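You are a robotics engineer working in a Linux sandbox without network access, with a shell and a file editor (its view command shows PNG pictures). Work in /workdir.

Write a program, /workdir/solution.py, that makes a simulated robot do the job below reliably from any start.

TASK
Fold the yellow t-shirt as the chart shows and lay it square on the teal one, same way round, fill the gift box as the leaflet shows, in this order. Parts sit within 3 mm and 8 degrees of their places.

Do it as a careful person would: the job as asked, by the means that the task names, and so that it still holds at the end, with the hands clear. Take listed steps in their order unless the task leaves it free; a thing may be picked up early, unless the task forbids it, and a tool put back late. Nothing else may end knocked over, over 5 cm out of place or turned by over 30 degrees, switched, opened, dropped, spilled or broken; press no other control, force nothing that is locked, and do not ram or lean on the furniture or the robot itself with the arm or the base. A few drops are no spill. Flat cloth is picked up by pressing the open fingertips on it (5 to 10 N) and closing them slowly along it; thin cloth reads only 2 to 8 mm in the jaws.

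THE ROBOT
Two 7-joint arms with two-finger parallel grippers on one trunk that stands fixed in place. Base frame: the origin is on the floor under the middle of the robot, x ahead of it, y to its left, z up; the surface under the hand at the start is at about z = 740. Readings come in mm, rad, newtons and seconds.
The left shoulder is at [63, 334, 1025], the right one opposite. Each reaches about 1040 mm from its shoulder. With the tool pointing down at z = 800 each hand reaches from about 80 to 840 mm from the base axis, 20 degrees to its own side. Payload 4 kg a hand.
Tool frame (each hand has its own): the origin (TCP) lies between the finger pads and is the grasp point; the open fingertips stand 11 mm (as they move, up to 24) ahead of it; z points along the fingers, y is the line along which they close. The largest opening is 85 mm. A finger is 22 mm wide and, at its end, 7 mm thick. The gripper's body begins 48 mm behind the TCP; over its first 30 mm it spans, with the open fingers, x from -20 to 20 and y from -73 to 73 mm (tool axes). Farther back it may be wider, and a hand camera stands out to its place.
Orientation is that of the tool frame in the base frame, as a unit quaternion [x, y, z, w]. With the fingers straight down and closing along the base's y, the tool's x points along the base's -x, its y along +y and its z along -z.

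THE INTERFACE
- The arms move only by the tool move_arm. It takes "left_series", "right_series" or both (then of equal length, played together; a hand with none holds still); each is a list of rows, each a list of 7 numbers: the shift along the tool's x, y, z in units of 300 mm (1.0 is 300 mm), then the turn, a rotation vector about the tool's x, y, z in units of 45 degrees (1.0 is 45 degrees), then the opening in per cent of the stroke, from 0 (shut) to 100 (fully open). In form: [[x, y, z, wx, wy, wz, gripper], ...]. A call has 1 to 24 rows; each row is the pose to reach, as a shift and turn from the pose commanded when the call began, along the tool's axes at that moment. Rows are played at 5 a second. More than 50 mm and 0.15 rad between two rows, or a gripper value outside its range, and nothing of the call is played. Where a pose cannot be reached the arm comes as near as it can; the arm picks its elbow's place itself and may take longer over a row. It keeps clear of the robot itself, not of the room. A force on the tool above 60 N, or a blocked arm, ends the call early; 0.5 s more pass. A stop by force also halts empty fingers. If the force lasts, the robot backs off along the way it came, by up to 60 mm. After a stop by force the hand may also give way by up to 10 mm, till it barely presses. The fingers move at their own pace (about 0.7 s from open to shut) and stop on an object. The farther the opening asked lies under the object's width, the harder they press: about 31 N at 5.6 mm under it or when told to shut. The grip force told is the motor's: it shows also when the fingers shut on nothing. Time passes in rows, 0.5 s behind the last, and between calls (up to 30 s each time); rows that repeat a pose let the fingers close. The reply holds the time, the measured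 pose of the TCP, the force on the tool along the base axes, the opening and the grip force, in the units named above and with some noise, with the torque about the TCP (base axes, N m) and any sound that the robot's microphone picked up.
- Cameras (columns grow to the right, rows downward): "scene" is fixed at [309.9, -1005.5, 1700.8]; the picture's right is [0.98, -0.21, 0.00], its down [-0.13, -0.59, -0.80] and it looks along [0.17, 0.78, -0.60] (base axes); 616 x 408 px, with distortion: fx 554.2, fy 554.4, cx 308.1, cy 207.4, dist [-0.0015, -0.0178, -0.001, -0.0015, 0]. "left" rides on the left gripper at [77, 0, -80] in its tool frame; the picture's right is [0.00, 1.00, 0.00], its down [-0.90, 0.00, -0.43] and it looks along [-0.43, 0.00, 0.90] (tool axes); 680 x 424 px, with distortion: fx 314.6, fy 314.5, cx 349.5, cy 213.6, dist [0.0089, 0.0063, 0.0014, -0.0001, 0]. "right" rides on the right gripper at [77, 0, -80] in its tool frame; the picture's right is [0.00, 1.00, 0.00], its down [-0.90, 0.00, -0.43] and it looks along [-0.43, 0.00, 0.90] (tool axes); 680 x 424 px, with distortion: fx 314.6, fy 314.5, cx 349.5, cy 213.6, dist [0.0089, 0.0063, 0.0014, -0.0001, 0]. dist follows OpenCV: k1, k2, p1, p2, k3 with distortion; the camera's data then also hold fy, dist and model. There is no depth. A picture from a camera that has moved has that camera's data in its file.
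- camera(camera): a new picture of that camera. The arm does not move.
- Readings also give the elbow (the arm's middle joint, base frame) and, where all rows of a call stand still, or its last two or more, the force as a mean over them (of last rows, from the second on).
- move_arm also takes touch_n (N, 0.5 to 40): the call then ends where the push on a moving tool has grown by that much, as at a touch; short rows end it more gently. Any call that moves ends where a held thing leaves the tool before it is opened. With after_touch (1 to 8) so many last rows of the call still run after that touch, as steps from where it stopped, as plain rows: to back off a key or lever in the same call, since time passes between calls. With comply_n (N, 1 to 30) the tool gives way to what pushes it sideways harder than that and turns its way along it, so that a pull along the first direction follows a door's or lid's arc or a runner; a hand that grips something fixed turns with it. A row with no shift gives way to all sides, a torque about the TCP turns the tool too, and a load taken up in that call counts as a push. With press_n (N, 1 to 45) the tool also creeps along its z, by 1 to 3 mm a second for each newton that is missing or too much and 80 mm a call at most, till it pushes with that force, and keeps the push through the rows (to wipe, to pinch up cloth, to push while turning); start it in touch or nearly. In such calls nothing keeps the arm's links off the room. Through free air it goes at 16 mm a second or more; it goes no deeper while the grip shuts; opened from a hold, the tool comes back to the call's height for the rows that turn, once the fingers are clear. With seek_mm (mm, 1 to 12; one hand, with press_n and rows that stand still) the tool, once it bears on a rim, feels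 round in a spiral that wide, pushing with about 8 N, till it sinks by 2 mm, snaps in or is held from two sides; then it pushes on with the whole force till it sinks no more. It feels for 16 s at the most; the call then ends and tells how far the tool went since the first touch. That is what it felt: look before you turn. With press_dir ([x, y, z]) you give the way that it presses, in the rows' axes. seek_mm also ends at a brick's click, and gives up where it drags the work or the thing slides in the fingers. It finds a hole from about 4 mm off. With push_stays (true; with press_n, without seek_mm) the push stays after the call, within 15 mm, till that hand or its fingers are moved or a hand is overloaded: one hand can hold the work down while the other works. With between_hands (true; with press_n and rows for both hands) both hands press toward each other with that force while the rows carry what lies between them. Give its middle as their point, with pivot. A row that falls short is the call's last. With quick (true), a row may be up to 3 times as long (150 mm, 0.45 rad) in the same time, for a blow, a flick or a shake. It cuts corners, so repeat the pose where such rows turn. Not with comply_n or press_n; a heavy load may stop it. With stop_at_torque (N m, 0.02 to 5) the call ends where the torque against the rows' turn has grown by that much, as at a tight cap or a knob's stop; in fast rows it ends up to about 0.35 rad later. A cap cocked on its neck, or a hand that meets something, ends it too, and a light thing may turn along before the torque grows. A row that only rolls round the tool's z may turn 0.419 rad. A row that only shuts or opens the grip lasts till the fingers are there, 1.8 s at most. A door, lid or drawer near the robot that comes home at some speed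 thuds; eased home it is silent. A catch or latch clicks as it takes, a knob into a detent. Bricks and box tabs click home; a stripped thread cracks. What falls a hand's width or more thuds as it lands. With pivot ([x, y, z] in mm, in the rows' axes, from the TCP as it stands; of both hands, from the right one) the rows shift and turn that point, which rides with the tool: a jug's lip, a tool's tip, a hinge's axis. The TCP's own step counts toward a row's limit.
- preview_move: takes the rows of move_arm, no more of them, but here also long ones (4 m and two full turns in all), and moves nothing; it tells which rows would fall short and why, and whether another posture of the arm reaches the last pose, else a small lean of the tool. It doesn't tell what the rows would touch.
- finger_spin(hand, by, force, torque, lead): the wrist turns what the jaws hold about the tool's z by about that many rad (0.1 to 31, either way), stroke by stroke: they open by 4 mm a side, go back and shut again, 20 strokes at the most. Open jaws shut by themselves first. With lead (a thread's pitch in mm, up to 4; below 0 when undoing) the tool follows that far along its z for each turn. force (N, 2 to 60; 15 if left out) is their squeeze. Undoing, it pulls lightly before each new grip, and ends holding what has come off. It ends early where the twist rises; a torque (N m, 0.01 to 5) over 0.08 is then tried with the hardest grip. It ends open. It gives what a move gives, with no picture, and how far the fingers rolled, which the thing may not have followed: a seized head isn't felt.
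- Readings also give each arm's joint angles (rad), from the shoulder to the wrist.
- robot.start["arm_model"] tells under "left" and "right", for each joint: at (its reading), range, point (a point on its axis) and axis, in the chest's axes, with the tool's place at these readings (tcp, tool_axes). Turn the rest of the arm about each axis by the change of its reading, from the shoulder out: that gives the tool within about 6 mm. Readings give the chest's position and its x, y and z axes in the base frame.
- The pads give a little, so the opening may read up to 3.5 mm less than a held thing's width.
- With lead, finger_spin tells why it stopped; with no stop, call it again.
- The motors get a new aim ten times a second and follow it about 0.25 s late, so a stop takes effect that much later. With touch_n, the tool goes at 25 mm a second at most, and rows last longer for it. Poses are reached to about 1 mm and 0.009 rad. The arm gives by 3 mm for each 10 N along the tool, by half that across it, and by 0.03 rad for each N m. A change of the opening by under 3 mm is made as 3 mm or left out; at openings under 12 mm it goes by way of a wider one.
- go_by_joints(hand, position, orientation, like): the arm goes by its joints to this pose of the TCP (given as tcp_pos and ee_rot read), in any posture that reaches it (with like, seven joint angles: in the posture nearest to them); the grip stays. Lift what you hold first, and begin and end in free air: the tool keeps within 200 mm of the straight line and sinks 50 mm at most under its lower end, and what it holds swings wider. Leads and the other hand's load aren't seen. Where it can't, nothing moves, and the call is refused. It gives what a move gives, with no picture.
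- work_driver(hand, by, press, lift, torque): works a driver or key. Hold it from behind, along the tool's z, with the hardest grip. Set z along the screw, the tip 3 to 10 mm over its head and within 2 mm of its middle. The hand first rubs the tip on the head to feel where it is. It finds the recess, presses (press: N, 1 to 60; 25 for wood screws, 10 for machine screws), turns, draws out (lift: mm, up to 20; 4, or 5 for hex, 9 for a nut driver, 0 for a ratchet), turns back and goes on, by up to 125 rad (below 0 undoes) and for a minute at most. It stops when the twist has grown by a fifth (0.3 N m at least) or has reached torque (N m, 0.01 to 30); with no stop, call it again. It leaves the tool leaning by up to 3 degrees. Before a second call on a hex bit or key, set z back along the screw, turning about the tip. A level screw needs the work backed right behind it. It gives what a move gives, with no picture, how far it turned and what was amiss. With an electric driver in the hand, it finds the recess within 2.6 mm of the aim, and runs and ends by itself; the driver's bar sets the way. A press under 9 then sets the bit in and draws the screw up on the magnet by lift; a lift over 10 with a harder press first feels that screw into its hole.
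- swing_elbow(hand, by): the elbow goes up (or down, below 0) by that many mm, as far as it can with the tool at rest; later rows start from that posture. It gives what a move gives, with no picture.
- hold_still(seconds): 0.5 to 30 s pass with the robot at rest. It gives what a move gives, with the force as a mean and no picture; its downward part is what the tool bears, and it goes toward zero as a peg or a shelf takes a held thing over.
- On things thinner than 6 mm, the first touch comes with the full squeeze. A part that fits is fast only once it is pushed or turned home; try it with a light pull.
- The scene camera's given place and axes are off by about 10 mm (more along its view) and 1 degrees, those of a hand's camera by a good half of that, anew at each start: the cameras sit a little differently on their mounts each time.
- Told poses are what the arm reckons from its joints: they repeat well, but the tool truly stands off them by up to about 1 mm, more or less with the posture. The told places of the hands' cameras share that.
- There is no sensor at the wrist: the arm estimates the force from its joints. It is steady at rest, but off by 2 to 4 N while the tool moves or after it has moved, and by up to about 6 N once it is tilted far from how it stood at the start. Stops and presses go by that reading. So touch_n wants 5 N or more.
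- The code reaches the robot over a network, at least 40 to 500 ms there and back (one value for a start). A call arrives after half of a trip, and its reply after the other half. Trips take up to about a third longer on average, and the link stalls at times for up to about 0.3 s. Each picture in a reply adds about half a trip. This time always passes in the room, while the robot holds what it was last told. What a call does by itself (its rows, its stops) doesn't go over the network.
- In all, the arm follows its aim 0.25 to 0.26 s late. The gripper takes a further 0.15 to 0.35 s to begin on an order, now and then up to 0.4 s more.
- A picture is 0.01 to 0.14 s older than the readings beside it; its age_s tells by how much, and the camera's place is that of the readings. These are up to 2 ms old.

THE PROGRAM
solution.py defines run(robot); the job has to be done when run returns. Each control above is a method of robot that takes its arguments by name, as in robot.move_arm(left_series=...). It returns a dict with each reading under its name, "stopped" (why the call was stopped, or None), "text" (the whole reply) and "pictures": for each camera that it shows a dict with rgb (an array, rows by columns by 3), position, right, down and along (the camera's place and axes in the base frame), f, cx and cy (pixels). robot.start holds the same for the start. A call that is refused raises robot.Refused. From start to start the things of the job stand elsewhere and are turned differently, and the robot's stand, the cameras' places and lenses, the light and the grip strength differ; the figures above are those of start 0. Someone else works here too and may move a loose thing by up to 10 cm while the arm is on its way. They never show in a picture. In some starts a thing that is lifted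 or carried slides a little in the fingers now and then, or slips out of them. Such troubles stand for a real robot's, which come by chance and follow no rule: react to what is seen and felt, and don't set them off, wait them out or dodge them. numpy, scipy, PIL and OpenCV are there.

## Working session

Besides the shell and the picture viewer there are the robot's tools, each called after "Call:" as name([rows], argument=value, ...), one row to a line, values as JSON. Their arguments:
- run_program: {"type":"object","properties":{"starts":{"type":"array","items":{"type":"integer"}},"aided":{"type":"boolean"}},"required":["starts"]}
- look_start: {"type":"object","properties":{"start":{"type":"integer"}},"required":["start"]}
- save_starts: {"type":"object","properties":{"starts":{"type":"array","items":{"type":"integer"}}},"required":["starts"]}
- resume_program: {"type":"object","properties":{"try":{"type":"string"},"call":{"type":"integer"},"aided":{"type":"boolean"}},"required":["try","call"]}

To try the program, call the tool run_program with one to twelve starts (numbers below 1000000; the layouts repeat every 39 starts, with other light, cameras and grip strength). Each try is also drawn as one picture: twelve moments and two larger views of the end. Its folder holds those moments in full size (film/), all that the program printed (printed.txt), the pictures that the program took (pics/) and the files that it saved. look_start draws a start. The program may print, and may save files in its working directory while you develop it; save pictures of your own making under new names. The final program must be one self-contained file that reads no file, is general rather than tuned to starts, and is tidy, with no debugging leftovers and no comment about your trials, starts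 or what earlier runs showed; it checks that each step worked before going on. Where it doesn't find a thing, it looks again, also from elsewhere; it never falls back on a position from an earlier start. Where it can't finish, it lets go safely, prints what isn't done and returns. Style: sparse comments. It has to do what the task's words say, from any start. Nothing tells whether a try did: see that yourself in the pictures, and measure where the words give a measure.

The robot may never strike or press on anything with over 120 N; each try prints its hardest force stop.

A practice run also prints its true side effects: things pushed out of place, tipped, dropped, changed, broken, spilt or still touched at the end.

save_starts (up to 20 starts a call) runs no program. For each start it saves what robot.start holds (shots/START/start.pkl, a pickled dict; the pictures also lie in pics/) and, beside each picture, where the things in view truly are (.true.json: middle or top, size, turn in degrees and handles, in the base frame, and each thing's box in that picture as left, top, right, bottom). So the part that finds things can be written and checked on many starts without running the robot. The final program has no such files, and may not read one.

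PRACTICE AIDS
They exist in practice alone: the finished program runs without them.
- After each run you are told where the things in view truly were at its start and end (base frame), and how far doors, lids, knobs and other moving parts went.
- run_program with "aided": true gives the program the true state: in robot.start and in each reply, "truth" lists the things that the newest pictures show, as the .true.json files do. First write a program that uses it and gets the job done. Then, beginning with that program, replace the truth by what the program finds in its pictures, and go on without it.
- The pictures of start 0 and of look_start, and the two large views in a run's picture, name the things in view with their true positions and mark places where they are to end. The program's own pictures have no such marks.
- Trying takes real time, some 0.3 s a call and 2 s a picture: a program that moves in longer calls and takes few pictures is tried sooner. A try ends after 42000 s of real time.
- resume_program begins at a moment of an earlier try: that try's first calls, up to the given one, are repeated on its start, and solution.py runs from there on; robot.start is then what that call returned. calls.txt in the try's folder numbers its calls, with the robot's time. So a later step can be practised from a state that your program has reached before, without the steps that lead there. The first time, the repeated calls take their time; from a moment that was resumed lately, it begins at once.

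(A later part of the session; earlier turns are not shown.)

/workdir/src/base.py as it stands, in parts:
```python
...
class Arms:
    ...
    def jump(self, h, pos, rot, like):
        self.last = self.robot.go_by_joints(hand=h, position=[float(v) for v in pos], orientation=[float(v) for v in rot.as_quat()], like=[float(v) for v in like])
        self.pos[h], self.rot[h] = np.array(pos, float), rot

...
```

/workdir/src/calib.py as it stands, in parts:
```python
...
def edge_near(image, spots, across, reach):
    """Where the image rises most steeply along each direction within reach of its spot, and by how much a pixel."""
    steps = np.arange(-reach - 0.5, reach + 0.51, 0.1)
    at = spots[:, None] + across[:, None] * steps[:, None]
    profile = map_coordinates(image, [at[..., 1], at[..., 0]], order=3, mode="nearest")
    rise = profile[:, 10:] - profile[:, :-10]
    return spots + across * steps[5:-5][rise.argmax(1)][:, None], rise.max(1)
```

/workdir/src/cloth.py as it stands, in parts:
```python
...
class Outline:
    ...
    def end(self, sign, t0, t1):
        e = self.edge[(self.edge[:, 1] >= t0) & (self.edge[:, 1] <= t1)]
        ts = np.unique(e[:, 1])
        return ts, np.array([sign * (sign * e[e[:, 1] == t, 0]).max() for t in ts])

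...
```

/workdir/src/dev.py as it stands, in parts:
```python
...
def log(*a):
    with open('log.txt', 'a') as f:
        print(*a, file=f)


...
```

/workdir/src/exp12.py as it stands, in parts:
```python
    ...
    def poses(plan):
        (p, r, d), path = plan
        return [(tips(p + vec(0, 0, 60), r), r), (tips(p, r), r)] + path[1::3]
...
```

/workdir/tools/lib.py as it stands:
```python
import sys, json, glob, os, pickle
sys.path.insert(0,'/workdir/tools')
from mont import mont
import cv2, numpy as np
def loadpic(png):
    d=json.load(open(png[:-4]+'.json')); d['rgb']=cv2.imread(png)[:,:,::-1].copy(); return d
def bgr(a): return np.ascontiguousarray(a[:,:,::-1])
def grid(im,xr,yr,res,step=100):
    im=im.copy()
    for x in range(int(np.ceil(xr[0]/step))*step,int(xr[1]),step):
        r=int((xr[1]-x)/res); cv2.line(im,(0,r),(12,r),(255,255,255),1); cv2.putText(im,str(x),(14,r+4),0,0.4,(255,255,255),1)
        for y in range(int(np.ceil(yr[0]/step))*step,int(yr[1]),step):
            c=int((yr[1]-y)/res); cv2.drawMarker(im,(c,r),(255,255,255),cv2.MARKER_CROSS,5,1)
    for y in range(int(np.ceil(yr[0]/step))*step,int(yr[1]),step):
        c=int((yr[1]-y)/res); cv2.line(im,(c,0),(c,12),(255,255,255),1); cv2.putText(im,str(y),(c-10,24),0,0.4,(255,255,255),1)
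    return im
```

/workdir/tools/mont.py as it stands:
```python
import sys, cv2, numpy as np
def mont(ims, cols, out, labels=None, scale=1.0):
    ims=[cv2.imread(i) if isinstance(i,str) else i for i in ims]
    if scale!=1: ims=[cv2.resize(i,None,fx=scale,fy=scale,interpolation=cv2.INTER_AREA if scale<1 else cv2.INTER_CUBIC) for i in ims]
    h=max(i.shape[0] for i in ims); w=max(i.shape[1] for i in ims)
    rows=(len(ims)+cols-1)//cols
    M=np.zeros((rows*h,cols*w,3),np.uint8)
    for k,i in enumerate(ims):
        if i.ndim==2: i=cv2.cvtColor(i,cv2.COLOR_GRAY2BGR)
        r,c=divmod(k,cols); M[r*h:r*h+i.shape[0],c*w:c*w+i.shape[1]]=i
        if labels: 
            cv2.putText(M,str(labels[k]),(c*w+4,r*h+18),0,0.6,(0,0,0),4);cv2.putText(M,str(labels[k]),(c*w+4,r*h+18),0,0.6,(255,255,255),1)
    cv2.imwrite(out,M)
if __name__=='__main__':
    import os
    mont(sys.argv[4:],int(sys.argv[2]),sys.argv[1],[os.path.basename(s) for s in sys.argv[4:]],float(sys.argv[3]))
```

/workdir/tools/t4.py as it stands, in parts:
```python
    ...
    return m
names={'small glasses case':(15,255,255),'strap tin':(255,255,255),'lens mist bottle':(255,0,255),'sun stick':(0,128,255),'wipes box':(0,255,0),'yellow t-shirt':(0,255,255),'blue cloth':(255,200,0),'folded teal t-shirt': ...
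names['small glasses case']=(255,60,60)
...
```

View /workdir/view/a.png

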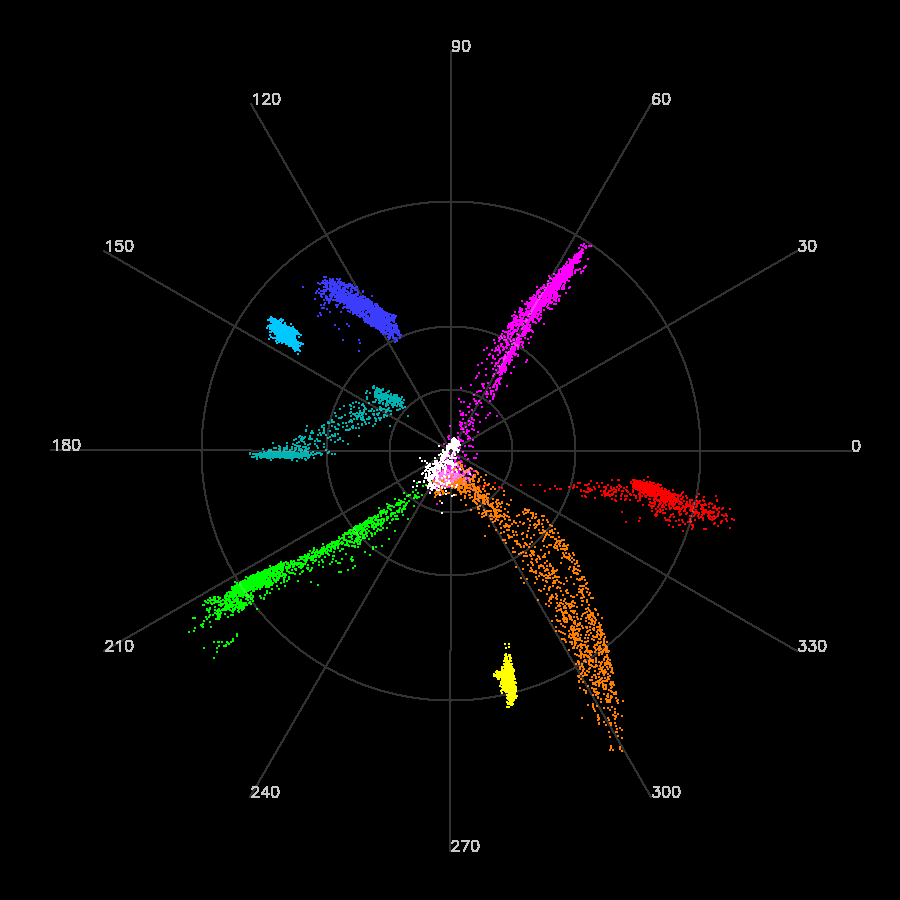

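```bash
mkdir -p /workdir/fin && cd /workdir/fin && cat > 1_geometry.py <<'E'
"""Folds the yellow t-shirt onto the teal one, then fills the gift box. Lengths are in mm, angles in degrees."""
import itertools
import math
from collections import namedtuple

import cv2
import numpy as np
from scipy.ndimage import map_coordinates
from scipy.optimize import least_squares, minimize
from scipy.spatial.transform import Rotation as Rot

HANDS = ("left", "right")
SIDE = {"left": 1, "right": -1}
TABLE = 740.0
UPPER_ARM, FOREARM, WRIST = 421.0, 314.0, 310.0
CAMERA_AT = np.array([76.5, 0, -80.6])
CAMERA_AXES = np.array([[0, 1, 0], [-0.9026, 0, -0.4305], [-0.4305, 0, 0.9026]])
UP = np.array([0, 0, 1.0])


class Fault(Exception):
    """A step did not go as planned."""


# Geometry

def vec(*values):
    return np.array(values, float)


def at(xy, z):
    return vec(xy[0], xy[1], z)


def unit(v):
    return np.asarray(v, float) / np.linalg.norm(v)


def bearing(v):
    return math.degrees(math.atan2(v[1], v[0]))


def heading(angle):
    return vec(math.cos(math.radians(angle)), math.sin(math.radians(angle)), 0)


def wrap(angle, period=360):
    return (angle + period / 2) % period - period / 2


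def turned(angle):
    return Rot.from_euler("z", angle, degrees=True)


class Frame:
    """A frame on the table: s runs along the bearing yaw, t to its left."""

    def __init__(self, origin, yaw):
        self.origin, self.yaw = at(origin, 0), yaw
        self.along, self.left = heading(yaw), heading(yaw + 90)

    def point(self, s, t, z):
        return self.origin + np.multiply.outer(s, self.along) + np.multiply.outer(t, self.left) + np.multiply.outer(z, UP)

    def local(self, points):
        return (points - self.origin) @ np.array([self.along, self.left]).T


def shoulder(hand):
    return vec(60, 330 * SIDE[hand], 1025)


def outward(hand, p):
    return bearing(p - shoulder(hand))


def down(yaw, lean=0.0, toward=None):
    """Fingers down with the camera on the side yaw, leant so that the tips swing toward a bearing (yaw if none)."""
    axis = heading((yaw if toward is None else toward) - 90)
    return Rot.from_rotvec(math.radians(lean) * axis) * Rot.from_euler("zx", [-yaw, 180], degrees=True)


def posture(hand, p, rot):
    """Yaw, counted without passing the end of the wrist's travel, and the rotation vector of the lean."""
    z = rot.apply(UP)
    swing = vec(z[1], -z[0], 0) * math.acos(np.clip(-z[2], -1, 1)) / max(math.hypot(z[0], z[1]), 1e-9)
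    out = outward(hand, p)
    return out + wrap(bearing((Rot.from_rotvec(-swing) * rot).apply([1, 0, 0])) - out), swing


def between(hand, start, end, n):
    """n poses on the straight way from one pose to another."""
    (yaw0, swing0), (yaw1, swing1) = posture(hand, *start[:2]), posture(hand, *end[:2])
    return [(start[0] + (end[0] - start[0]) * f, Rot.from_rotvec(swing0 + (swing1 - swing0) * f) * down(yaw0 + (yaw1 - yaw0) * f))
            for f in np.arange(1, n + 1) / n]


def gaze(eye, target, yaw=0.0):
    """Pose that puts the hand's camera at eye and the target in the part of its picture that the fingers leave free."""
    along = unit(target - eye)
    right = unit(np.cross(along, heading(yaw) + 0.3 * UP))
    rot = Rot.from_matrix(np.array([right, np.cross(along, right), along]).T @ CAMERA_AXES) * Rot.from_euler("y", -10, degrees=True)
    return eye - rot.apply(CAMERA_AT), rot


def tips(p, rot):
    """Pose that brings the lowest edge of the shut fingertips to p."""
    x, y = np.clip(rot.as_matrix()[2, :2] / 0.15, -1, 1)
    return p - rot.apply([-11 * x, -7 * y, 24]), rot


def reaches(hand, p, rot):
    return 255 < np.linalg.norm(p - rot.apply(WRIST * UP) - shoulder(hand)) < 712


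def planar_joints(hand, p, lean):
    """Shoulder, elbow and wrist angles (rad) with the elbow up and the tool leant away from the shoulder."""
    d, lean = p - shoulder(hand), math.radians(lean)
    u, v = math.hypot(d[0], d[1]) - WRIST * math.sin(lean), d[2] + WRIST * math.cos(lean)
    elbow = math.acos(np.clip((u * u + v * v - UPPER_ARM ** 2 - FOREARM ** 2) / (2 * UPPER_ARM * FOREARM), -1, 1))
    upper = math.atan2(u, v) - math.atan2(FOREARM * math.sin(elbow), UPPER_ARM + FOREARM * math.cos(elbow))
    return upper, elbow, math.pi - lean - upper - elbow


def easy(hand, p, yaw):
    """The most upright orientation in which the hand reaches p with ease."""
    for lean in sorted(range(-40, 110, 2), key=abs):
        _, elbow, wrist = planar_joints(hand, p, lean)
        if 0.5 < elbow < 2.35 and abs(wrist) < 1.85:
            return down(yaw, lean, outward(hand, p))
    raise Fault("a place is out of reach")


def links(hand, p, rot):
    """Points along the arm with its elbow up, and the arm's radius at each."""
    top, wrist = shoulder(hand), p - rot.apply(WRIST * UP)
    d, u = min(np.linalg.norm(wrist - top), UPPER_ARM + FOREARM), unit(wrist - top)
    ahead = (d * d + UPPER_ARM ** 2 - FOREARM ** 2) / (2 * d)
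    elbow = top + u * ahead + unit(UP - u * u[2]) * math.sqrt(max(UPPER_ARM ** 2 - ahead ** 2, 0))
    arm = [np.linspace(top, elbow, 9), np.linspace(elbow, wrist, 7), np.linspace(wrist, p - rot.apply(110 * UP), 5)]
    gripper = p + rot.apply([(0, 40, -60), (0, -40, -60), (75, 25, -85), (75, -25, -85), (0, 0, 0)])
    return np.vstack(arm + [gripper]), np.repeat([55, 45, 25], [16, 5, 5])


def gap(left, right):
    """Clearance between the arms in these two poses."""
    (a, radius_a), (b, radius_b) = links("left", *left[:2]), links("right", *right[:2])
    return (np.linalg.norm(a[:, None] - b, axis=2) - radius_a[:, None] - radius_b).min()
E
cat > 2_vision.py <<'E'


# Pictures

YELLOW, TEAL, RED = (-76, 13), (183, 15), (-12, 16)  # hue and its tolerance
TABLE_TINT = vec(-0.13, -0.13)


def ramp(x, zero, one):
    return np.clip((x - zero) / (one - zero), 0, 1).astype(np.float32)


def blobs(mask, least):
    """Masks of the connected patches of at least this many pixels, the largest first."""
    _, labels, stats, _ = cv2.connectedComponentsWithStats(mask.astype(np.uint8))
    areas = stats[1:, cv2.CC_STAT_AREA]
    return [labels == k + 1 for k in np.argsort(-areas) if areas[k] >= least]


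def morph(mask, operation, size):
    return cv2.morphologyEx(mask.astype(np.uint8), operation, cv2.getStructuringElement(cv2.MORPH_ELLIPSE, (size, size)))


class View:
    """A picture with its camera. mount corrects the camera's told place, cast its colours."""

    def __init__(self, picture, mount=np.zeros(6), cast=np.zeros(2)):
        self.rgb = np.ascontiguousarray(picture["rgb"])
        self.told_eye = np.array(picture["position"], float)
        self.told_axes = np.array([picture["right"], picture["down"], picture["along"]], float)
        self.correct(mount)
        self.K = np.array([[picture["f"], 0, picture["cx"]], [0, picture.get("fy", picture["f"]), picture["cy"]], [0, 0, 1.0]])
        self.dist = np.array(picture.get("dist", np.zeros(5)), float)
        self.grey = cv2.cvtColor(self.rgb, cv2.COLOR_RGB2GRAY).astype(np.float32)
        light = np.log(cv2.GaussianBlur(self.rgb.astype(np.float32), (0, 0), 0.8) + 4)
        self.tint = (light[..., ::2] - light[..., 1:2] - cast).astype(np.float32)

    def correct(self, mount):
        self.eye = self.told_eye + mount[3:] @ self.told_axes
        self.axes = Rot.from_rotvec(mount[:3]).as_matrix().T @ self.told_axes
        return self

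    def project(self, points):
        c = (np.asarray(points, float) - self.eye) @ self.axes.T
        z = np.where(c[..., 2] > 1, c[..., 2], np.nan)
        x, y = c[..., 0] / z, c[..., 1] / z
        r2 = np.where(x * x + y * y < 3.5, x * x + y * y, np.nan)
        k1, k2, p1, p2, k3 = self.dist
        gain = 1 + r2 * (k1 + r2 * (k2 + r2 * k3))
        u = x * gain + 2 * p1 * x * y + p2 * (r2 + 2 * x * x)
        v = y * gain + p1 * (r2 + 2 * y * y) + 2 * p2 * x * y
        return np.nan_to_num(np.stack([u, v], -1) * self.K.diagonal()[:2] + self.K[:2, 2], nan=-1e4)

    def rays(self, pixels):
        flat = cv2.undistortPoints(np.asarray(pixels, float).reshape(-1, 1, 2), self.K, self.dist).reshape(-1, 2)
        return np.c_[flat, np.ones(len(flat))] @ self.axes

    def on_plane(self, pixels, z):
        d = self.rays(pixels)
        return self.eye + d * ((z - self.eye[2]) / d[:, 2])[:, None]

    def sample(self, image, points):
        """The image's values at a grid of points in space; 0 outside the picture."""
        uv = self.project(points).astype(np.float32)
        return cv2.remap(image, uv[..., 0], uv[..., 1], cv2.INTER_LINEAR)

    def colour(self, hue, tolerance):
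        """How well each pixel matches a strong colour, from 0 to 1."""
        strength, angle = cv2.cartToPolar(self.tint[..., 0].copy(), self.tint[..., 1].copy(), angleInDegrees=True)
        return ramp(strength, 0.3, 0.5) * ramp(np.abs(wrap(angle - hue)), tolerance + 3, tolerance - 3)

    def neutral(self):
        tint = cv2.GaussianBlur(self.tint, (0, 0), 0.8)
        return ramp(tint.sum(2), -0.19, -0.09) * ramp(np.linalg.norm(tint, axis=2), 0.26, 0.18)

    def table(self):
        return ramp(np.linalg.norm(cv2.GaussianBlur(self.tint, (0, 0), 1.2) - TABLE_TINT, axis=2), 0.14, 0.08)

    def clear(self):
        """1 where the open fingers leave the view free."""
        mask = np.ones(self.grey.shape, np.float32)
        for k in (1, -1):
            shape = vec((100, 35), (175, 35), (360, 190), (360, 230), (125, 230), (100, 100)) * (k, 1) + self.K[:2, 2]
            cv2.fillPoly(mask, [shape.astype(np.int32)], 0)
        return mask


def colour_cast(view):
    """The camera's colour cast, from a picture that mostly shows the table."""
    tints = view.tint[20:280:2, 120:560:2].reshape(-1, 2)
    middle = vec(-0.15, -0.16)
    for reach in (0.15, 0.08, 0.05):
        middle = np.median(tints[np.argsort(np.linalg.norm(tints - middle, axis=1))[:int(reach * 4 * len(tints))]], 0)
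    return middle - TABLE_TINT


def edge_near(image, spots, across, reach):
    """Where the image rises most steeply along each direction within reach of its spot, and by how much a pixel."""
    steps = np.arange(-reach - 0.5, reach + 0.51, 0.1)
    where = spots[:, None] + across[:, None] * steps[:, None]
    profile = map_coordinates(image, [where[..., 1], where[..., 0]], order=3, mode="nearest")
    rise = profile[:, 10:] - profile[:, :-10]
    return spots + across * steps[5:-5][rise.argmax(1)][:, None], rise.max(1)


def edge_normals(spots, along, bright):
    across = (along - spots)[:, ::-1] * (1, -1)
    return across * (np.sign(np.sum(across * (bright - spots), 1)) / (np.linalg.norm(across, axis=1) + 1e-9))[:, None]


def mount_error(pictures):
    """How a hand's camera sits off its told mount, from the edges of the open finger pads in its pictures."""
    view, grey = View(pictures[0]), np.mean([View(picture).grey for picture in pictures], 0)
    view.told_eye, view.told_axes = CAMERA_AT, CAMERA_AXES
    edges = (((6, 42.5, 11), (-5, 42.5, 11), (0, 0, 1), 10), ((-11.1, 42.5, 4), (-11.1, 42.5, -20), (-1, 0, 0), 14),
             ((11, 48.9, -4), (11, 48.9, -24), (0, -1, 0), 12), ((11, 44.8, -26.5), (11, 48, -26.5), (0, 0, 1), 6))
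    spots, along, bright = np.array([np.array([p, p + unit(np.subtract(b, a)), p + n]) * (1, k, 1) for k in (1, -1)
                                     for a, b, n, count in edges for p in np.linspace(a, b, count)]).transpose(1, 0, 2)

    def seen(mount, points=spots):
        return view.correct(mount).project(points)

    mount = np.zeros(6)
    across = edge_normals(seen(mount), seen(mount, along), seen(mount, bright))
    gy, gx = np.gradient(cv2.GaussianBlur(np.log(grey + 20), (0, 0), 2))
    steps = np.arange(-12, 12.1, 0.75)
    shifts = np.array(list(itertools.product(steps, steps, 2 * steps)))
    c = (spots - CAMERA_AT) @ CAMERA_AXES.T - shifts[:, None]
    u, v = (np.rint(c[..., i] / c[..., 2] * view.K[i, i] + view.K[i, 2]).astype(int).clip(0, grey.shape[1 - i] - 1) for i in (0, 1))
    mount[3:] = shifts[np.minimum(gx[v, u] * across[:, 0] + gy[v, u] * across[:, 1], 0.1).sum(1).argmax()]
    sharp, spread = cv2.GaussianBlur(grey, (0, 0), 0.8), vec(0.007, 0.007, 0.007, 4, 4, 8)
    for reach in (4, 2.5, 2):
        hits, rise = edge_near(sharp, seen(mount), across, reach)
        mount = least_squares(lambda m: np.r_[np.sum((seen(m) - hits) * across, 1) * (rise > 2), 0.15 * m / spread],
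                              mount, loss="cauchy", f_scale=0.3, x_scale=spread).x
    return mount
E
cat > 3_things.py <<'E'


# The box and its parts

def block(x, y, z, radius=0.0):
    corners = np.array(list(itertools.product((-1, 1), repeat=3)), float)
    if not radius:
        return corners * vec(x, y, z) / 2
    ball = np.array([unit(v) for v in itertools.product((0, 1), repeat=3) if any(v)]) * radius
    return (corners[:, None] * (vec(x, y, z) / 2 - radius + ball)).reshape(-1, 3)


def drum(diameter, low, high):
    return np.array([heading(a) * diameter / 2 + z * UP for z in (low, high) for a in range(0, 360, 15)])


# In a part's own frame the jaws close along y. pocket and yaw are in the box's frame; hold is the fingertips' height.
Part = namedtuple("Part", "name colour size solids round pocket yaw hold squeeze")
PARTS = (
    Part("glasses case", (122, 14), (125, 50, 38), [block(125, 50, 38, 10)], False, (57.7, -106.3), 0, 21, 6),
    Part("strap tin", None, (40, 40, 34), [drum(40, -17, 17)], True, (-40.2, -80.5), 0, 19, 6),
    Part("mist bottle", (59, 22), (28, 28, 86), [drum(28, -43, 18), drum(20, 18, 43)], True, (-40.2, -137.4), 0, 40, 5),
    Part("wipes box", (214, 15), (24, 42, 60), [block(24, 42, 60)], False, (-98.2, -131.5), 0, 36, 2.2),
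    Part("sun stick", (-46, 19), (22, 22, 62), [drum(22, -31, 31)], True, (-98.2, -75.6), 90, 38, 5),
)
BOX_SIZE, FLOOR, FOAM, RIM, TEAL_TOP = (262, 332), TABLE + 4, TABLE + 20.5, TABLE + 28, TABLE + 25
Pose = namedtuple("Pose", "p rot")


def standing(pose):
    return pose.rot.apply(UP)[2] > 0.9


def part_mask(view, part):
    return view.colour(*part.colour) if part.colour else view.neutral()


def silhouette(view, part, pose):
    """The part as it would cover the picture: a window of the picture and the cover in it."""
    hulls = [cv2.convexHull(view.project(pose.p + pose.rot.apply(solid)).astype(np.float32))[:, 0] for solid in part.solids]
    size = np.array(view.grey.shape[::-1])
    low = np.clip(np.vstack(hulls).min(0) - 8, 0, size - 1).astype(int)
    high = np.clip(np.vstack(hulls).max(0) + 9, low + 1, size).astype(int)
    cover = np.zeros((high - low)[::-1], np.uint8)
    for hull in hulls:
        inset = hull - 0.6 * np.sign(hull - hull.mean(0))
        cv2.fillConvexPoly(cover, np.rint((inset - low) * 16).astype(np.int32), 255, cv2.LINE_AA, 4)
    return np.s_[low[1]:high[1], low[0]:high[0]], cover / np.float32(255)


def fit_part(view, mask, part, place, start, steps):
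    """The pose place(x) in which the part covers the mask best, and how well, from 0 to 1."""
    def misfit(x):
        window, cover = silhouette(view, part, place(x))
        return -float(np.sum(cover * (mask[window] - 0.3)))

    simplex = np.vstack([start, start + np.diag(steps)])
    pose = place(minimize(misfit, start, method="Nelder-Mead", options={"initial_simplex": simplex, "xatol": 0.05, "fatol": 0.5}).x)
    window, cover = silhouette(view, part, pose)
    shared = float(np.sum(cover * mask[window]))
    return pose, shared / (cover.sum() + mask[window].sum() - shared + 1e-6)


def rests(part):
    """The ways in which the part can lie on the table, upright first."""
    fallen = [Rot.from_euler(axis, angle, degrees=True) for axis, angle in (("y", 90), ("x", 90))]
    return [Rot.identity()] + fallen[:1 if part.round else 2]


def find_part(view, part, allowed, fallen=False):
    """The part's pose on the table and the quality of the match, among the places that are allowed."""
    mask, best = part_mask(view, part) * view.clear(), (None, 0)
    for blob in blobs(morph(mask > 0.5, cv2.MORPH_CLOSE, 5 if part.colour is None else 2 * int(5000 / (view.eye[2] - TABLE) / 2) + 1), 30):
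        rows, columns = np.nonzero(blob)
        middle = view.on_plane([columns.mean(), rows.mean()], TABLE + part.size[2] / 2)[0]
        area = silhouette(view, part, Pose(middle, Rot.identity()))[1].sum()
        if not (allowed(middle) and 0.25 * area < len(rows) < 4 * area):
            continue
        for k, rest in enumerate(rests(part) if fallen else rests(part)[:1]):
            z = TABLE + np.abs(rest.apply(part.size)[2]) / 2

            def place(x):
                return Pose(at(x, z), turned(x[2]) * rest if len(x) > 2 else rest)

            starts = [middle[:2]] if part.round and k == 0 else [np.r_[middle[:2], yaw] for yaw in range(0, 360 if part.round else 180, 60)]
            for start in starts:
                pose, quality = fit_part(view, mask, part, place, start, (4, 4, 20)[:len(start)])
                best = max(best, (pose, quality * (0.9 if k else 1)), key=lambda found: found[1])
    return best


def find_box(view):
    """The box's frame from its red walls: the foam is on its right, the teal shirt on its left."""
    reds, teals = blobs(morph(view.colour(*RED) > 0.5, cv2.MORPH_CLOSE, 3), 300), blobs(view.colour(*TEAL) > 0.5, 1000)
    for red in reds[:4] if teals else []:
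        corner = view.on_plane(np.argwhere(red)[:, ::-1], RIM)[:, :2].astype(np.float32)
        middle, size, angle = cv2.minAreaRect(corner)
        teal = view.on_plane(np.argwhere(teals[0]).mean(0)[::-1], TEAL_TOP)[0]
        if np.abs(np.sort(size) - BOX_SIZE).max() < 20:
            across = angle + (90 if size[0] > size[1] else 0)
            guess = bearing(teal[:2] - middle) - 90
            return Frame(middle, guess + wrap(across - guess, 180))
    return None


def pocket_rim(part):
    """Points round the pocket's rim in the box's frame, each with a second one along the rim and a third on the foam."""
    x, y = np.array(part.size[:2]) / 2 + 1.5
    if part.round:
        rim = [(heading(a) * x, heading(a + 90), heading(a)) for a in range(0, 360, 12)]
    else:
        rim = [(heading(a) * out + heading(a + 90) * u, heading(a + 90), heading(a))
               for a, out, half in ((0, x, y), (90, y, x), (180, x, y), (270, y, x)) for u in np.linspace(4 - half, half - 4, 9)]
    return np.array([(p, p + along, p + out) for p, along, out in rim]) + (*part.pocket, FOAM)


def fit_box(view, box, empty):
    """The box's frame from the rims of its empty pockets, and the share of their points that agree with it."""
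    rims = np.concatenate([pocket_rim(part) for part in empty]).transpose(1, 0, 2)
    pivot = rims[0].mean(0) * (1, 1, 0)
    image = cv2.GaussianBlur(np.log(view.grey + 10), (0, 0), 0.7)

    def frame(x):
        yaw = box.yaw + x[2]
        return Frame(box.point(*pivot) + at(x, 0) - turned(yaw).apply(pivot), yaw)

    def seen(x, k=0):
        return view.project(frame(x).point(*rims[k].T))

    x = np.zeros(3)
    across = edge_normals(seen(x), seen(x, 1), seen(x, 2))
    gy, gx = np.gradient(cv2.GaussianBlur(image, (0, 0), 1.3))

    def contrast(x):
        u, v = np.rint(seen(x)).astype(int).clip(0, np.array(image.shape[::-1]) - 1).T
        return np.minimum(gx[v, u] * across[:, 0] + gy[v, u] * across[:, 1], 0.04).sum()

    x = max((vec(dx, dy, 0) for dx in np.arange(-9, 9.1, 1.5) for dy in np.arange(-9, 9.1, 1.5)), key=contrast)
    for reach in (4, 2.5, 2):
        hits, rise = edge_near(image, seen(x), across, reach)

        def misses(x):
            return np.sum((seen(x) - hits) * across, 1) * (rise > 0.025)

        x = least_squares(lambda x: np.r_[misses(x), 0.3 * x[2]], x, loss="cauchy", f_scale=0.7).x
    return frame(x), np.mean((rise > 0.025) & (np.abs(misses(x)) < 1.5))
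E
cd /workdir; cat > tools/f18.py <<'E'
import sys,time; sys.path.insert(0,'/workdir/tools')
from lib import *
exec(''.join(open(f).read() for f in sorted(glob.glob('/workdir/fin/[0-9]*.py'))))
N=[0,3,5,9,11,16,22,26,31,35]
NAMES={'glasses case':'small glasses case','strap tin':'strap tin','mist bottle':'lens mist bottle','wipes box':'wipes box','sun stick':'sun stick'}
_c={}
def data(n):
    if n not in _c:
        out,seen=pickle.load(open(f'/workdir/runs/018_start{n}/data.pkl','rb'))
        for o in out: o[2]['rgb']=cv2.imdecode(o[2]['rgb'],1)
        fix=pickle.load(open(f'/workdir/data/fix{n}.pkl','rb'))
        cast={o[1]:colour_cast(View(o[2])) for o in out if o[0]=='survey'}
        _c[n]=([(o[0],o[1],View(o[2],fix[o[1]],cast[o[1]]),o[3]) for o in out],seen)
    return _c[n]
def get(n,tag): return [(v,t) for g,h,v,t in data(n)[0] if g==tag]
np.set_printoptions(precision=1,suppress=True,linewidth=200)
E
cat > tools/t5.py <<'E'
exec(open('/workdir/tools/f18.py').read())
for part in PARTS:
    print(part.name)
    for n in N:
        seen=data(n)[1]; t=seen[NAMES[part.name]]; b=np.array(seen['gift box']['centre']); c=np.array(t['centre'])
        ok=lambda p: b[0]-470<p[0]<b[0]+120 and b[1]-420<p[1]<b[1]+720 and not (abs(p[0]-b[0])<131 and abs(p[1]-b[1])<166)
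        s=''
        for v,_ in get(n,'survey')+get(n,NAMES[part.name].split()[-1]):
            t0=time.time(); pose,q=find_part(v,part,ok,fallen=v.eye[2]<1200)
            if pose is None: s+=' | none                        '; continue
            dy=0 if part.round else wrap(bearing(pose.rot.apply([1,0,0]))-t['yaw']-90,180)
            s+=' | %6.1f %6.1f %5.1f q%.2f %s %.1fs'%(*(pose.p-c)[:2],dy,q,'up' if standing(pose) else 'LY',time.time()-t0)
        print('%3d'%n,s)
E
python3 tools/t5.py
```

```text
glasses case
  0  |   -1.5   -1.3   0.7 q0.88 up 0.0s |   -5.4    1.0   0.1 q0.92 up 0.0s |   -2.7   -0.4   0.0 q0.94 up 0.1s
  3  |   -1.0   -1.3  -0.0 q0.87 up 0.0s |   -2.2    1.3  -0.9 q0.88 up 0.0s |   -0.5    0.1   0.1 q0.96 up 0.1s
  5  |   -0.1   -1.3  -0.7 q0.84 up 0.0s |   -1.0   -1.3   0.5 q0.94 up 0.0s |   -2.1   -0.4   0.1 q0.94 up 0.1s
  9  |    2.7   -3.0  -0.2 q0.89 up 0.0s |   -1.2    0.1  -0.3 q0.92 up 0.0s |   -0.3   -1.0   0.1 q0.94 up 0.1s
 11  | none                         |    7.1    5.1   7.3 q0.41 up 0.0s |   -1.9    0.9   0.4 q0.95 up 0.1s
 16  |    2.3   -2.2  -0.3 q0.92 up 0.0s |   -2.7   -3.3  -0.7 q0.91 up 0.0s |   -0.5    0.4  -0.4 q0.95 up 0.1s
 22  |   -0.4   -0.9  -0.2 q0.84 up 0.0s |    0.6    1.4   0.0 q0.90 up 0.0s |   -1.1   -0.8   0.2 q0.94 up 0.1s
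 26  |   -0.6   -1.0   0.3 q0.88 up 0.0s |   -1.9   -0.2   0.3 q0.91 up 0.0s |   -1.9    1.0   0.4 q0.94 up 0.1s
 31  |    3.6   -5.2  -4.8 q0.79 up 0.0s |   -0.7    0.1   0.3 q0.86 up 0.0s |   -1.4    0.3   0.4 q0.94 up 0.1s
 35  |    1.3   -1.1  -0.3 q0.87 up 0.0s |   -2.0    0.8   0.2 q0.91 up 0.0s |   -0.6   -1.4   0.2 q0.95 up 0.1s
strap tin
  0  |   -0.8   -4.9   0.0 q0.64 up 0.0s |   -5.8    1.7   0.0 q0.90 up 0.0s |   -1.9    0.5   0.0 q0.88 up 0.1s
  3  |   24.9  117.9   0.0 q0.27 up 0.0s |   -0.8   -1.2   0.0 q0.90 up 0.0s |   -1.1   -0.0   0.0 q0.93 up 0.1s
  5  |    0.3   -6.0   0.0 q0.73 up 0.0s |   -0.3   -0.4   0.0 q0.90 up 0.0s |   -0.4   -2.2   0.0 q0.82 up 0.2s
  9  |    1.7   -6.4   0.0 q0.70 up 0.0s |   -1.6    1.4   0.0 q0.88 up 0.0s |   -1.4   -0.5   0.0 q0.88 up 0.1s
 11  |   -0.8   -4.9   0.0 q0.83 up 0.0s |    1.4    5.2   0.0 q0.90 up 0.0s |   -1.0   -0.9   0.0 q0.92 up 0.1s
 16  |    0.7   -4.5   0.0 q0.72 up 0.0s |   -3.7    0.4   0.0 q0.80 up 0.0s |   -1.2   -1.1   0.0 q0.89 up 0.1s
 22  |   -0.8   -5.2   0.0 q0.68 up 0.0s |    0.4    3.0   0.0 q0.87 up 0.0s |   -0.3    0.3   0.0 q0.84 up 0.1s
 26  |   -0.0   -4.6   0.0 q0.64 up 0.0s |   -1.6    1.0   0.0 q0.86 up 0.0s |   -0.7    0.1   0.0 q0.91 up 0.1s
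 31  |    0.2   -8.8   0.0 q0.75 up 0.0s |   -2.1    2.8   0.0 q0.85 up 0.0s |   -2.3   -1.4   0.0 q0.82 up 0.1s
 35  |    1.1   -4.3   0.0 q0.60 up 0.0s |   -2.1    1.5   0.0 q0.85 up 0.0s |   -1.2    0.6   0.0 q0.92 up 0.1s
mist bottle
  0  |    0.0   -0.8   0.0 q0.44 up 0.0s |   -4.0    0.9   0.0 q0.52 up 0.0s |   -0.5   -0.1   0.0 q0.62 up 0.1s
  3  |    0.6   -0.5   0.0 q0.50 up 0.0s |    0.2    1.1   0.0 q0.64 up 0.0s |    1.2    0.1   0.0 q0.65 up 0.1s
  5  | none                         |   -1.5   -1.2   0.0 q0.67 up 0.0s |    0.2   -0.6   0.0 q0.66 up 0.1s
  9  |    1.8   -2.0   0.0 q0.47 up 0.0s |   -0.1   -1.7   0.0 q0.45 up 0.0s |   -0.1    0.6   0.0 q0.61 up 0.1s
 11  |   -0.8   -1.2   0.0 q0.49 up 0.0s |   -0.2    3.8   0.0 q0.56 up 0.0s |    2.3    1.3   0.0 q0.65 up 0.1s
 16  |    1.4   -4.8   0.0 q0.48 up 0.0s |   -2.8   -1.3   0.0 q0.80 up 0.0s |   -0.4   -0.9   0.0 q0.65 up 0.1s
 22  |   -0.1   -0.5   0.0 q0.47 up 0.0s |   -0.5    0.3   0.0 q0.42 up 0.0s |    1.1    1.4   0.0 q0.59 up 0.1s
 26  |    1.7   -0.5   0.0 q0.40 up 0.0s |    0.2   -2.1   0.0 q0.44 up 0.0s |    0.8    1.1   0.0 q0.60 up 0.1s
 31  |    0.1  -12.2   0.0 q0.47 up 0.0s |   -0.2    0.2   0.0 q0.47 up 0.0s |    0.5    0.3   0.0 q0.61 up 0.1s
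 35  |    0.5    1.0   0.0 q0.39 up 0.0s |   -2.4    0.2   0.0 q0.53 up 0.0s |    0.6   -2.6   0.0 q0.66 up 0.1s
wipes box
  0  |   -0.9    0.5   0.3 q0.89 up 0.0s |   -5.8    1.3   0.6 q0.93 up 0.0s |    0.0   -0.5   0.1 q0.92 up 0.1s
  3  |    0.5   -0.5   1.7 q0.92 up 0.0s |   -1.3    0.3  -1.5 q0.94 up 0.0s |    0.8   -1.7  -0.1 q0.92 up 0.1s
  5  |   -0.0   -1.7   0.7 q0.93 up 0.0s |    0.2   -2.1   1.1 q0.93 up 0.0s |   -1.2   -0.1  -0.2 q0.92 up 0.1s
  9  |    1.2   -2.8   0.0 q0.89 up 0.0s |   -1.9   -0.3  -0.1 q0.92 up 0.0s |   -1.4   -1.2   0.2 q0.91 up 0.1s
 11  |   -0.4   -2.3   0.0 q0.93 up 0.0s |    0.7    3.2  -0.9 q0.93 up 0.0s |    1.2    0.9  -0.3 q0.90 up 0.1s
 16  |    2.0   -0.7  -1.0 q0.94 up 0.0s |   -2.4   -1.1  -1.9 q0.90 up 0.0s |   -0.7   -0.8  -0.2 q0.92 up 0.1s
 22  |   -0.5   -1.9  -2.0 q0.88 up 0.0s |   -0.0    1.6   2.2 q0.91 up 0.0s |    0.9   -0.8  -0.1 q0.88 up 0.1s
 26  |    6.4    1.0 -47.6 q0.67 up 0.0s |    6.4   -4.8 -38.6 q0.69 up 0.0s |   -1.6   -0.1   0.0 q0.91 up 0.1s
 31  |    0.6   -5.1  -1.3 q0.87 up 0.0s |   -0.4    0.3  -0.9 q0.90 up 0.0s |    0.9   -2.5   0.1 q0.90 up 0.1s
 35  |    1.2   -1.6   1.1 q0.91 up 0.0s |   -2.1    0.7   1.3 q0.91 up 0.0s |   -0.5    1.1  -0.2 q0.90 up 0.1s
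sun stick
  0  |   -1.0   -2.5   0.0 q0.52 up 0.0s |   -4.4    1.3   0.0 q0.58 up 0.0s |   -1.2    0.0   0.0 q0.68 up 0.1s
  3  |  179.1  368.4   0.0 q0.12 up 0.0s |   -0.7   -1.6   0.0 q0.60 up 0.0s |   -0.1    0.7   0.0 q0.70 up 0.1s
  5  |    0.1   -2.7   0.0 q0.60 up 0.0s |   -0.2   -0.6   0.0 q0.65 up 0.0s |    0.2   -2.1   0.0 q0.70 up 0.1s
  9  |    2.4   -1.3   0.0 q0.55 up 0.0s |   -2.1    0.5   0.0 q0.59 up 0.0s |    0.2   -1.2   0.0 q0.70 up 0.1s
 11  |  138.9  385.4   0.0 q0.06 up 0.0s |   -1.3    0.9   0.0 q0.69 up 0.0s |    1.1   -0.2   0.0 q0.72 up 0.1s
 16  |    2.2   -2.2   0.0 q0.51 up 0.0s |   -3.3   -2.0   0.0 q0.65 up 0.0s |   -1.2   -0.3   0.0 q0.69 up 0.1s
 22  |   -0.9   -3.4   0.0 q0.86 up 0.0s |   -0.9    1.1   0.0 q0.50 up 0.0s |    0.3    1.0   0.0 q0.68 up 0.1s
 26  |   -0.4   -2.9   0.0 q0.50 up 0.0s |   -1.6   -0.5   0.0 q0.52 up 0.0s |   -0.4    1.0   0.0 q0.70 up 0.1s
 31  |    2.0   -5.6   0.0 q0.45 up 0.0s | none                         |   -0.7   -0.6   0.0 q0.68 up 0.1s
 35  |    0.8   -3.2   0.0 q0.53 up 0.0s | none                         |   -0.5    0.3   0.0 q0.68 up 0.1s
```

```bash
cd /workdir; cat > tools/t6.py <<'E'
exec(open('/workdir/tools/f18.py').read())
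ims=[]
for n in N:
    seen=data(n)[1]; b=np.array(seen['gift box']['centre']); s=''
    for v,_ in get(n,'survey'):
        f=find_box(v); s+=' | none             ' if f is None else ' | %5.1f %5.1f %5.1f'%(*(f.origin-b)[:2],f.yaw)
    for k,(v,_) in enumerate(get(n,'pocket')):
        f,q=fit_box(v,Frame(b[:2]+np.random.uniform(-6,6,2),np.random.uniform(-1,1)),PARTS)
        s+=' || %5.1f %5.1f %5.1f q%.2f'%(*(f.point(-20,-106,0)-b-[-20,-106,0])[:2],f.yaw,q)
        if n in (5,31) and k in (0,1):
            im=cv2.resize(bgr(v.rgb),None,fx=3,fy=3,interpolation=cv2.INTER_CUBIC)
            for p in v.project(f.point(*np.concatenate([pocket_rim(p) for p in PARTS])[:,0].T)): cv2.circle(im,tuple(np.rint(p*3+1).astype(int)),1,(0,0,255),-1)
            ims.append(im[100:1100,760:1260] if k==0 else im[:1000,860:1460])
    print('%3d'%n,s)
mont(ims,4,'view/a.png',scale=0.75)
E
rm -f view/a.png; python3 tools/t6.py
```

```text
  0  | none              | none              ||  -1.8  -0.2   0.1 q0.62 ||  -0.4   0.7  -0.2 q0.60 ||  -1.0   1.6   0.4 q0.61 ||  -1.3  -0.3   0.4 q0.74
  3  | none              | none              ||  -0.8  -0.5   0.3 q0.63 ||   0.6   0.2  -0.2 q0.60 ||  -0.8   0.3   0.7 q0.51 ||   0.7  -1.2   0.3 q0.81
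  5  | none              | none              ||  -1.5  -1.8  -0.3 q0.67 ||   0.2  -2.4  -0.3 q0.62 ||  -0.3  -1.7  -0.3 q0.54 ||  -0.6  -3.3   0.1 q0.86
  9  | none              | none              ||  -0.8   0.1   0.0 q0.56 ||   0.8  -0.6  -0.0 q0.54 ||   0.1   0.8   0.2 q0.54 ||  -0.9  -0.7   0.2 q0.66
 11  |  -1.3  18.9  -0.3 |  -0.8   2.2  -0.5 ||   1.3  -0.4  -0.3 q0.71 ||   2.3  -0.3  -0.7 q0.64 ||   2.3  -1.1   0.2 q0.54 ||   0.7  -2.2  -0.5 q0.82
 16  |   1.3   3.4  -0.0 |  -5.4  -2.2   0.2 ||  -1.0  -1.4   0.4 q0.54 ||   0.1  -1.8  -0.1 q0.59 ||  -1.4  -2.0   0.2 q0.44 ||  -1.3  -0.6   0.0 q0.65
 22  | none              | none              ||   0.0  -0.0  -0.2 q0.52 ||   1.4   0.0  -0.2 q0.54 ||   1.3   0.6   0.8 q0.51 ||   1.4   0.2  -0.1 q0.57
 26  | none              |  -2.4   0.9  -0.1 ||  -0.8  -0.2  -0.2 q0.56 ||   0.8  -0.1  -0.5 q0.52 ||   0.1  -0.5   0.5 q0.48 ||  -0.1   0.3  -0.1 q0.57
 31  | none              | none              ||  -1.2  -0.3  -0.4 q0.51 ||   0.6  -0.2  -0.6 q0.64 ||   0.2  -0.8   0.2 q0.46 ||  -0.1  -1.5   0.1 q0.73
 35  | none              |  -1.2   1.8   0.3 ||  -0.9   0.6   0.5 q0.56 ||   0.6  -0.0   0.0 q0.52 ||   0.4   1.4   0.1 q0.51 ||   0.4  -0.5   0.4 q0.78
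```

View /workdir/view/a.png

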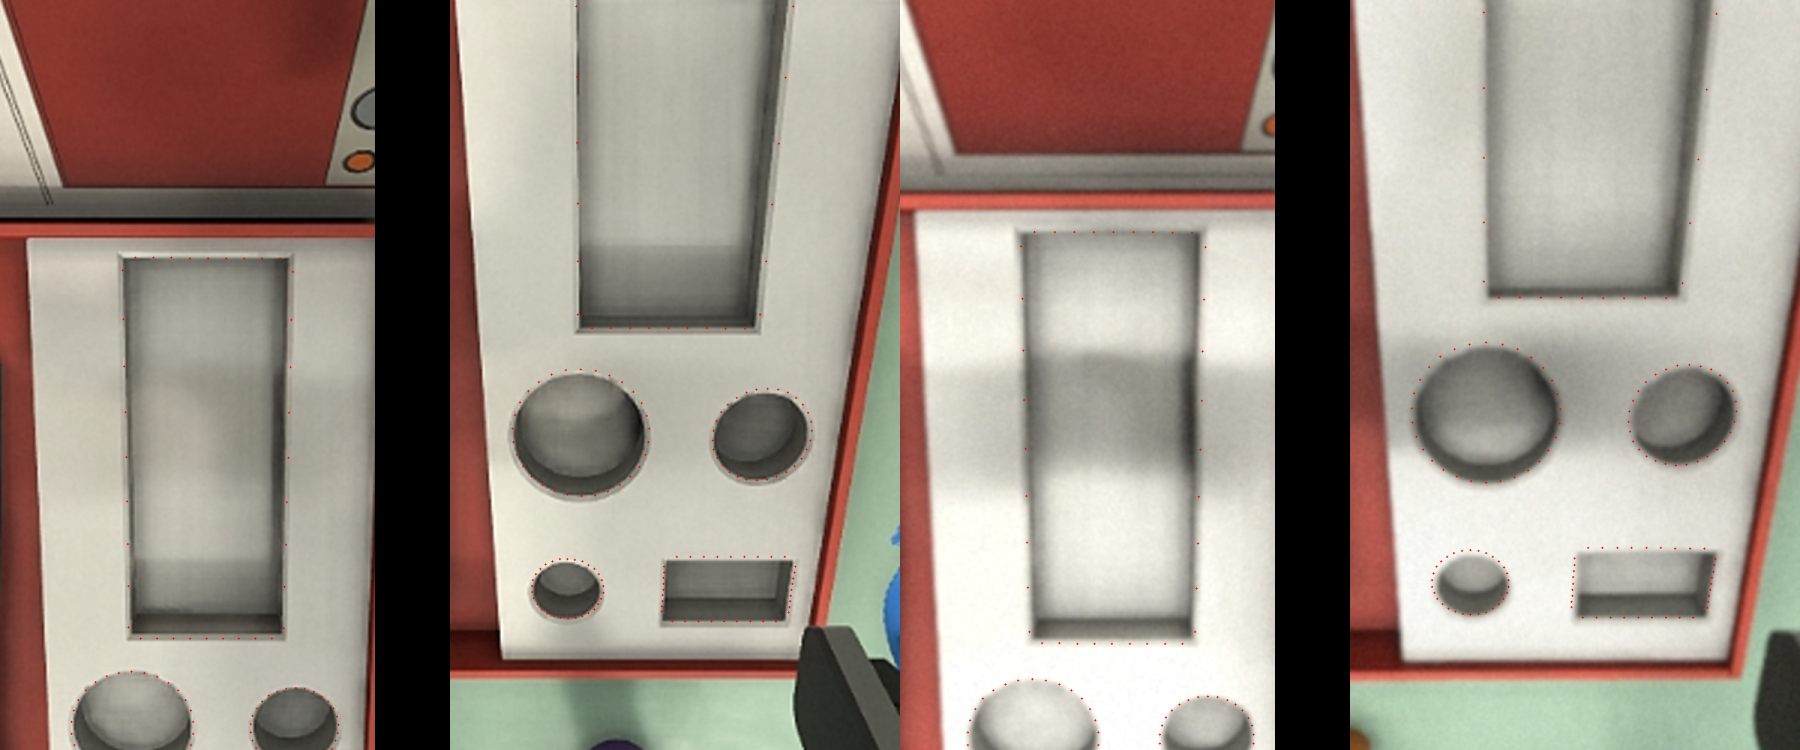

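```bash
cd /workdir; cat > tools/t7.py <<'E'
exec(open('/workdir/tools/f18.py').read())
# joint fit of the geometry over all pocket views
def rims(g):
    out=[]
    for k,part in enumerate(PARTS):
        x,y=np.array(part.size[:2])/2+g[10]
        if part.round: rim=[(heading(a)*x,heading(a+90),heading(a)) for a in range(0,360,12)]
        else: rim=[(heading(a)*o+heading(a+90)*u,heading(a+90),heading(a)) for a,o,half in ((0,x,y),(90,y,x),(180,x,y),(270,y,x)) for u in np.linspace(4-half,half-4,9)]
        out.append(np.array([(p,p+al,p+o) for p,al,o in rim])+(g[2*k],g[2*k+1],g[11]))
    x0,x1,y0,y1,z=g[12:17]
    e=[]
    for u in np.linspace(-115,115,20):
        e+=[[(u,y1,z),(u+1,y1,z),(u,y1-1,z)],[(u,y0,z),(u+1,y0,z),(u,y0+1,z)]]
    for u in np.linspace(-150,-62,9):
        e+=[[(x1,u,z),(x1,u+1,z),(x1-1,u,z)],[(x0,u,z),(x0,u+1,z),(x0+1,u,z)]]
    return np.concatenate(out+[np.array(e)]).transpose(1,0,2)
g0=np.r_[np.ravel([p.pocket for p in PARTS]),0.65,759,-127,127,-162,-52,760.5]
V=[(v,np.array(data(n)[1]['gift box']['centre'])*(1,1,0)) for n in N for v,_ in get(n,'pocket')]
g=g0.copy(); X=np.array([np.r_[(fit_box(v,Frame(b,0),PARTS)[0].origin-b)[:2]*0+(fit_box(v,Frame(b,0),PARTS)[0].point(-20,-106,0)-b-[-20,-106,0])[:2],0] for v,b in V])
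ims=[cv2.GaussianBlur(np.log(v.grey+10),(0,0),0.7) for v,b in V]
def pts(R,b,x): return b+at(x,0)+turned(x[2]).apply(R-[-20,-106,0])+[-20,-106,0]
for reach in (6,4,2.5,2):
    R=rims(g); H=[]
    for (v,b),x,im in zip(V,X,ims):
        s=[v.project(pts(R[k],b,x)) for k in range(3)]; ac=edge_normals(*s); h,r=edge_near(im,s[0],ac,reach)
        ok=(r>0.03)&(s[0][:,0]>5)&(s[0][:,0]<675)&(s[0][:,1]>5)&(s[0][:,1]<419)&(map_coordinates(v.clear(),s[0][:,::-1].T,order=0)>0)
        H.append((h,ac,ok))
    def res(q):
        R=rims(q[:17])[0]; X=q[17:].reshape(-1,3)
        return np.concatenate([np.sum((v.project(pts(R,b,x))-h)*ac,1)*ok for (v,b),x,(h,ac,ok) in zip(V,X,H)]+[0.05*X.ravel(), 0.01*(q[:17]-g0)])
    q=least_squares(res,np.r_[g,X.ravel()],loss='cauchy',f_scale=0.7,max_nfev=12).x; g=q[:17]; X=q[17:].reshape(-1,3)
    r=res(q); print(reach,np.round(g,2).tolist(),np.median(np.abs(r[r!=0])))
print(X.reshape(10,12)); print(X.mean(0))
E
python3 tools/t7.py
```

```text
6 [57.86, -107.02, -39.63, -81.26, -39.64, -137.85, -97.32, -131.88, -97.31, -76.31, 0.51, 761.28, -126.05, 126.48, -161.69, -52.27, 763.35] 0.19168310252304055
4 [57.4, -106.82, -40.15, -81.05, -40.15, -137.67, -97.86, -131.7, -97.86, -76.09, 0.53, 761.16, -126.61, 125.96, -161.51, -52.03, 763.24] 0.1938183157622769
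2.5 [57.39, -106.81, -40.16, -81.03, -40.16, -137.65, -97.87, -131.68, -97.87, -76.07, 0.53, 761.15, -126.62, 125.95, -161.5, -52.02, 763.24] 0.19845033530081158
2 [57.39, -106.81, -40.16, -81.04, -40.16, -137.66, -97.87, -131.69, -97.87, -76.08, 0.53, 761.15, -126.62, 125.95, -161.5, -52.02, 763.23] 0.1991517305567675
[[-0.7  0.7  0.2 -0.9  1.2  0.2 -1.6  1.   0.2 -1.1  0.7  0.2]
 [ 0.5 -0.1  0.1  0.2  0.5  0.1 -0.2  0.3  0.1  0.3  0.   0.2]
 [-0.2 -1.4 -0.1 -0.2 -1.4 -0.1 -0.9 -1.9 -0.1 -0.6 -2.1 -0. ]
 [ 0.3 -0.   0.1  0.3  0.5  0.1 -0.4  0.2  0.1 -0.5  0.4  0.1]
 [ 2.4 -0.1 -0.4  1.9 -0.1 -0.5  1.8 -1.1 -0.5  0.9 -1.2 -0.6]
 [ 0.2 -1.2  0.1 -0.3 -0.6  0.2 -1.1 -1.   0.1 -1.3 -0.3  0.2]
 [ 1.4  0.9 -0.1  0.8  1.  -0.1  0.7  0.6 -0.1  0.6  0.4 -0. ]
 [ 0.4  0.4  0.1  0.3  0.3  0.1 -0.5 -0.1  0.  -0.8  0.5  0.1]
 [-0.   0.  -0.   0.1  0.2 -0.1 -0.5 -0.2 -0.1 -0.7 -0.4 -0. ]
 [ 0.4  0.9  0.2  0.   1.   0.2 -0.3  1.1  0.1 -0.2  0.4  0.2]]
[ 0. -0.  0.]
```

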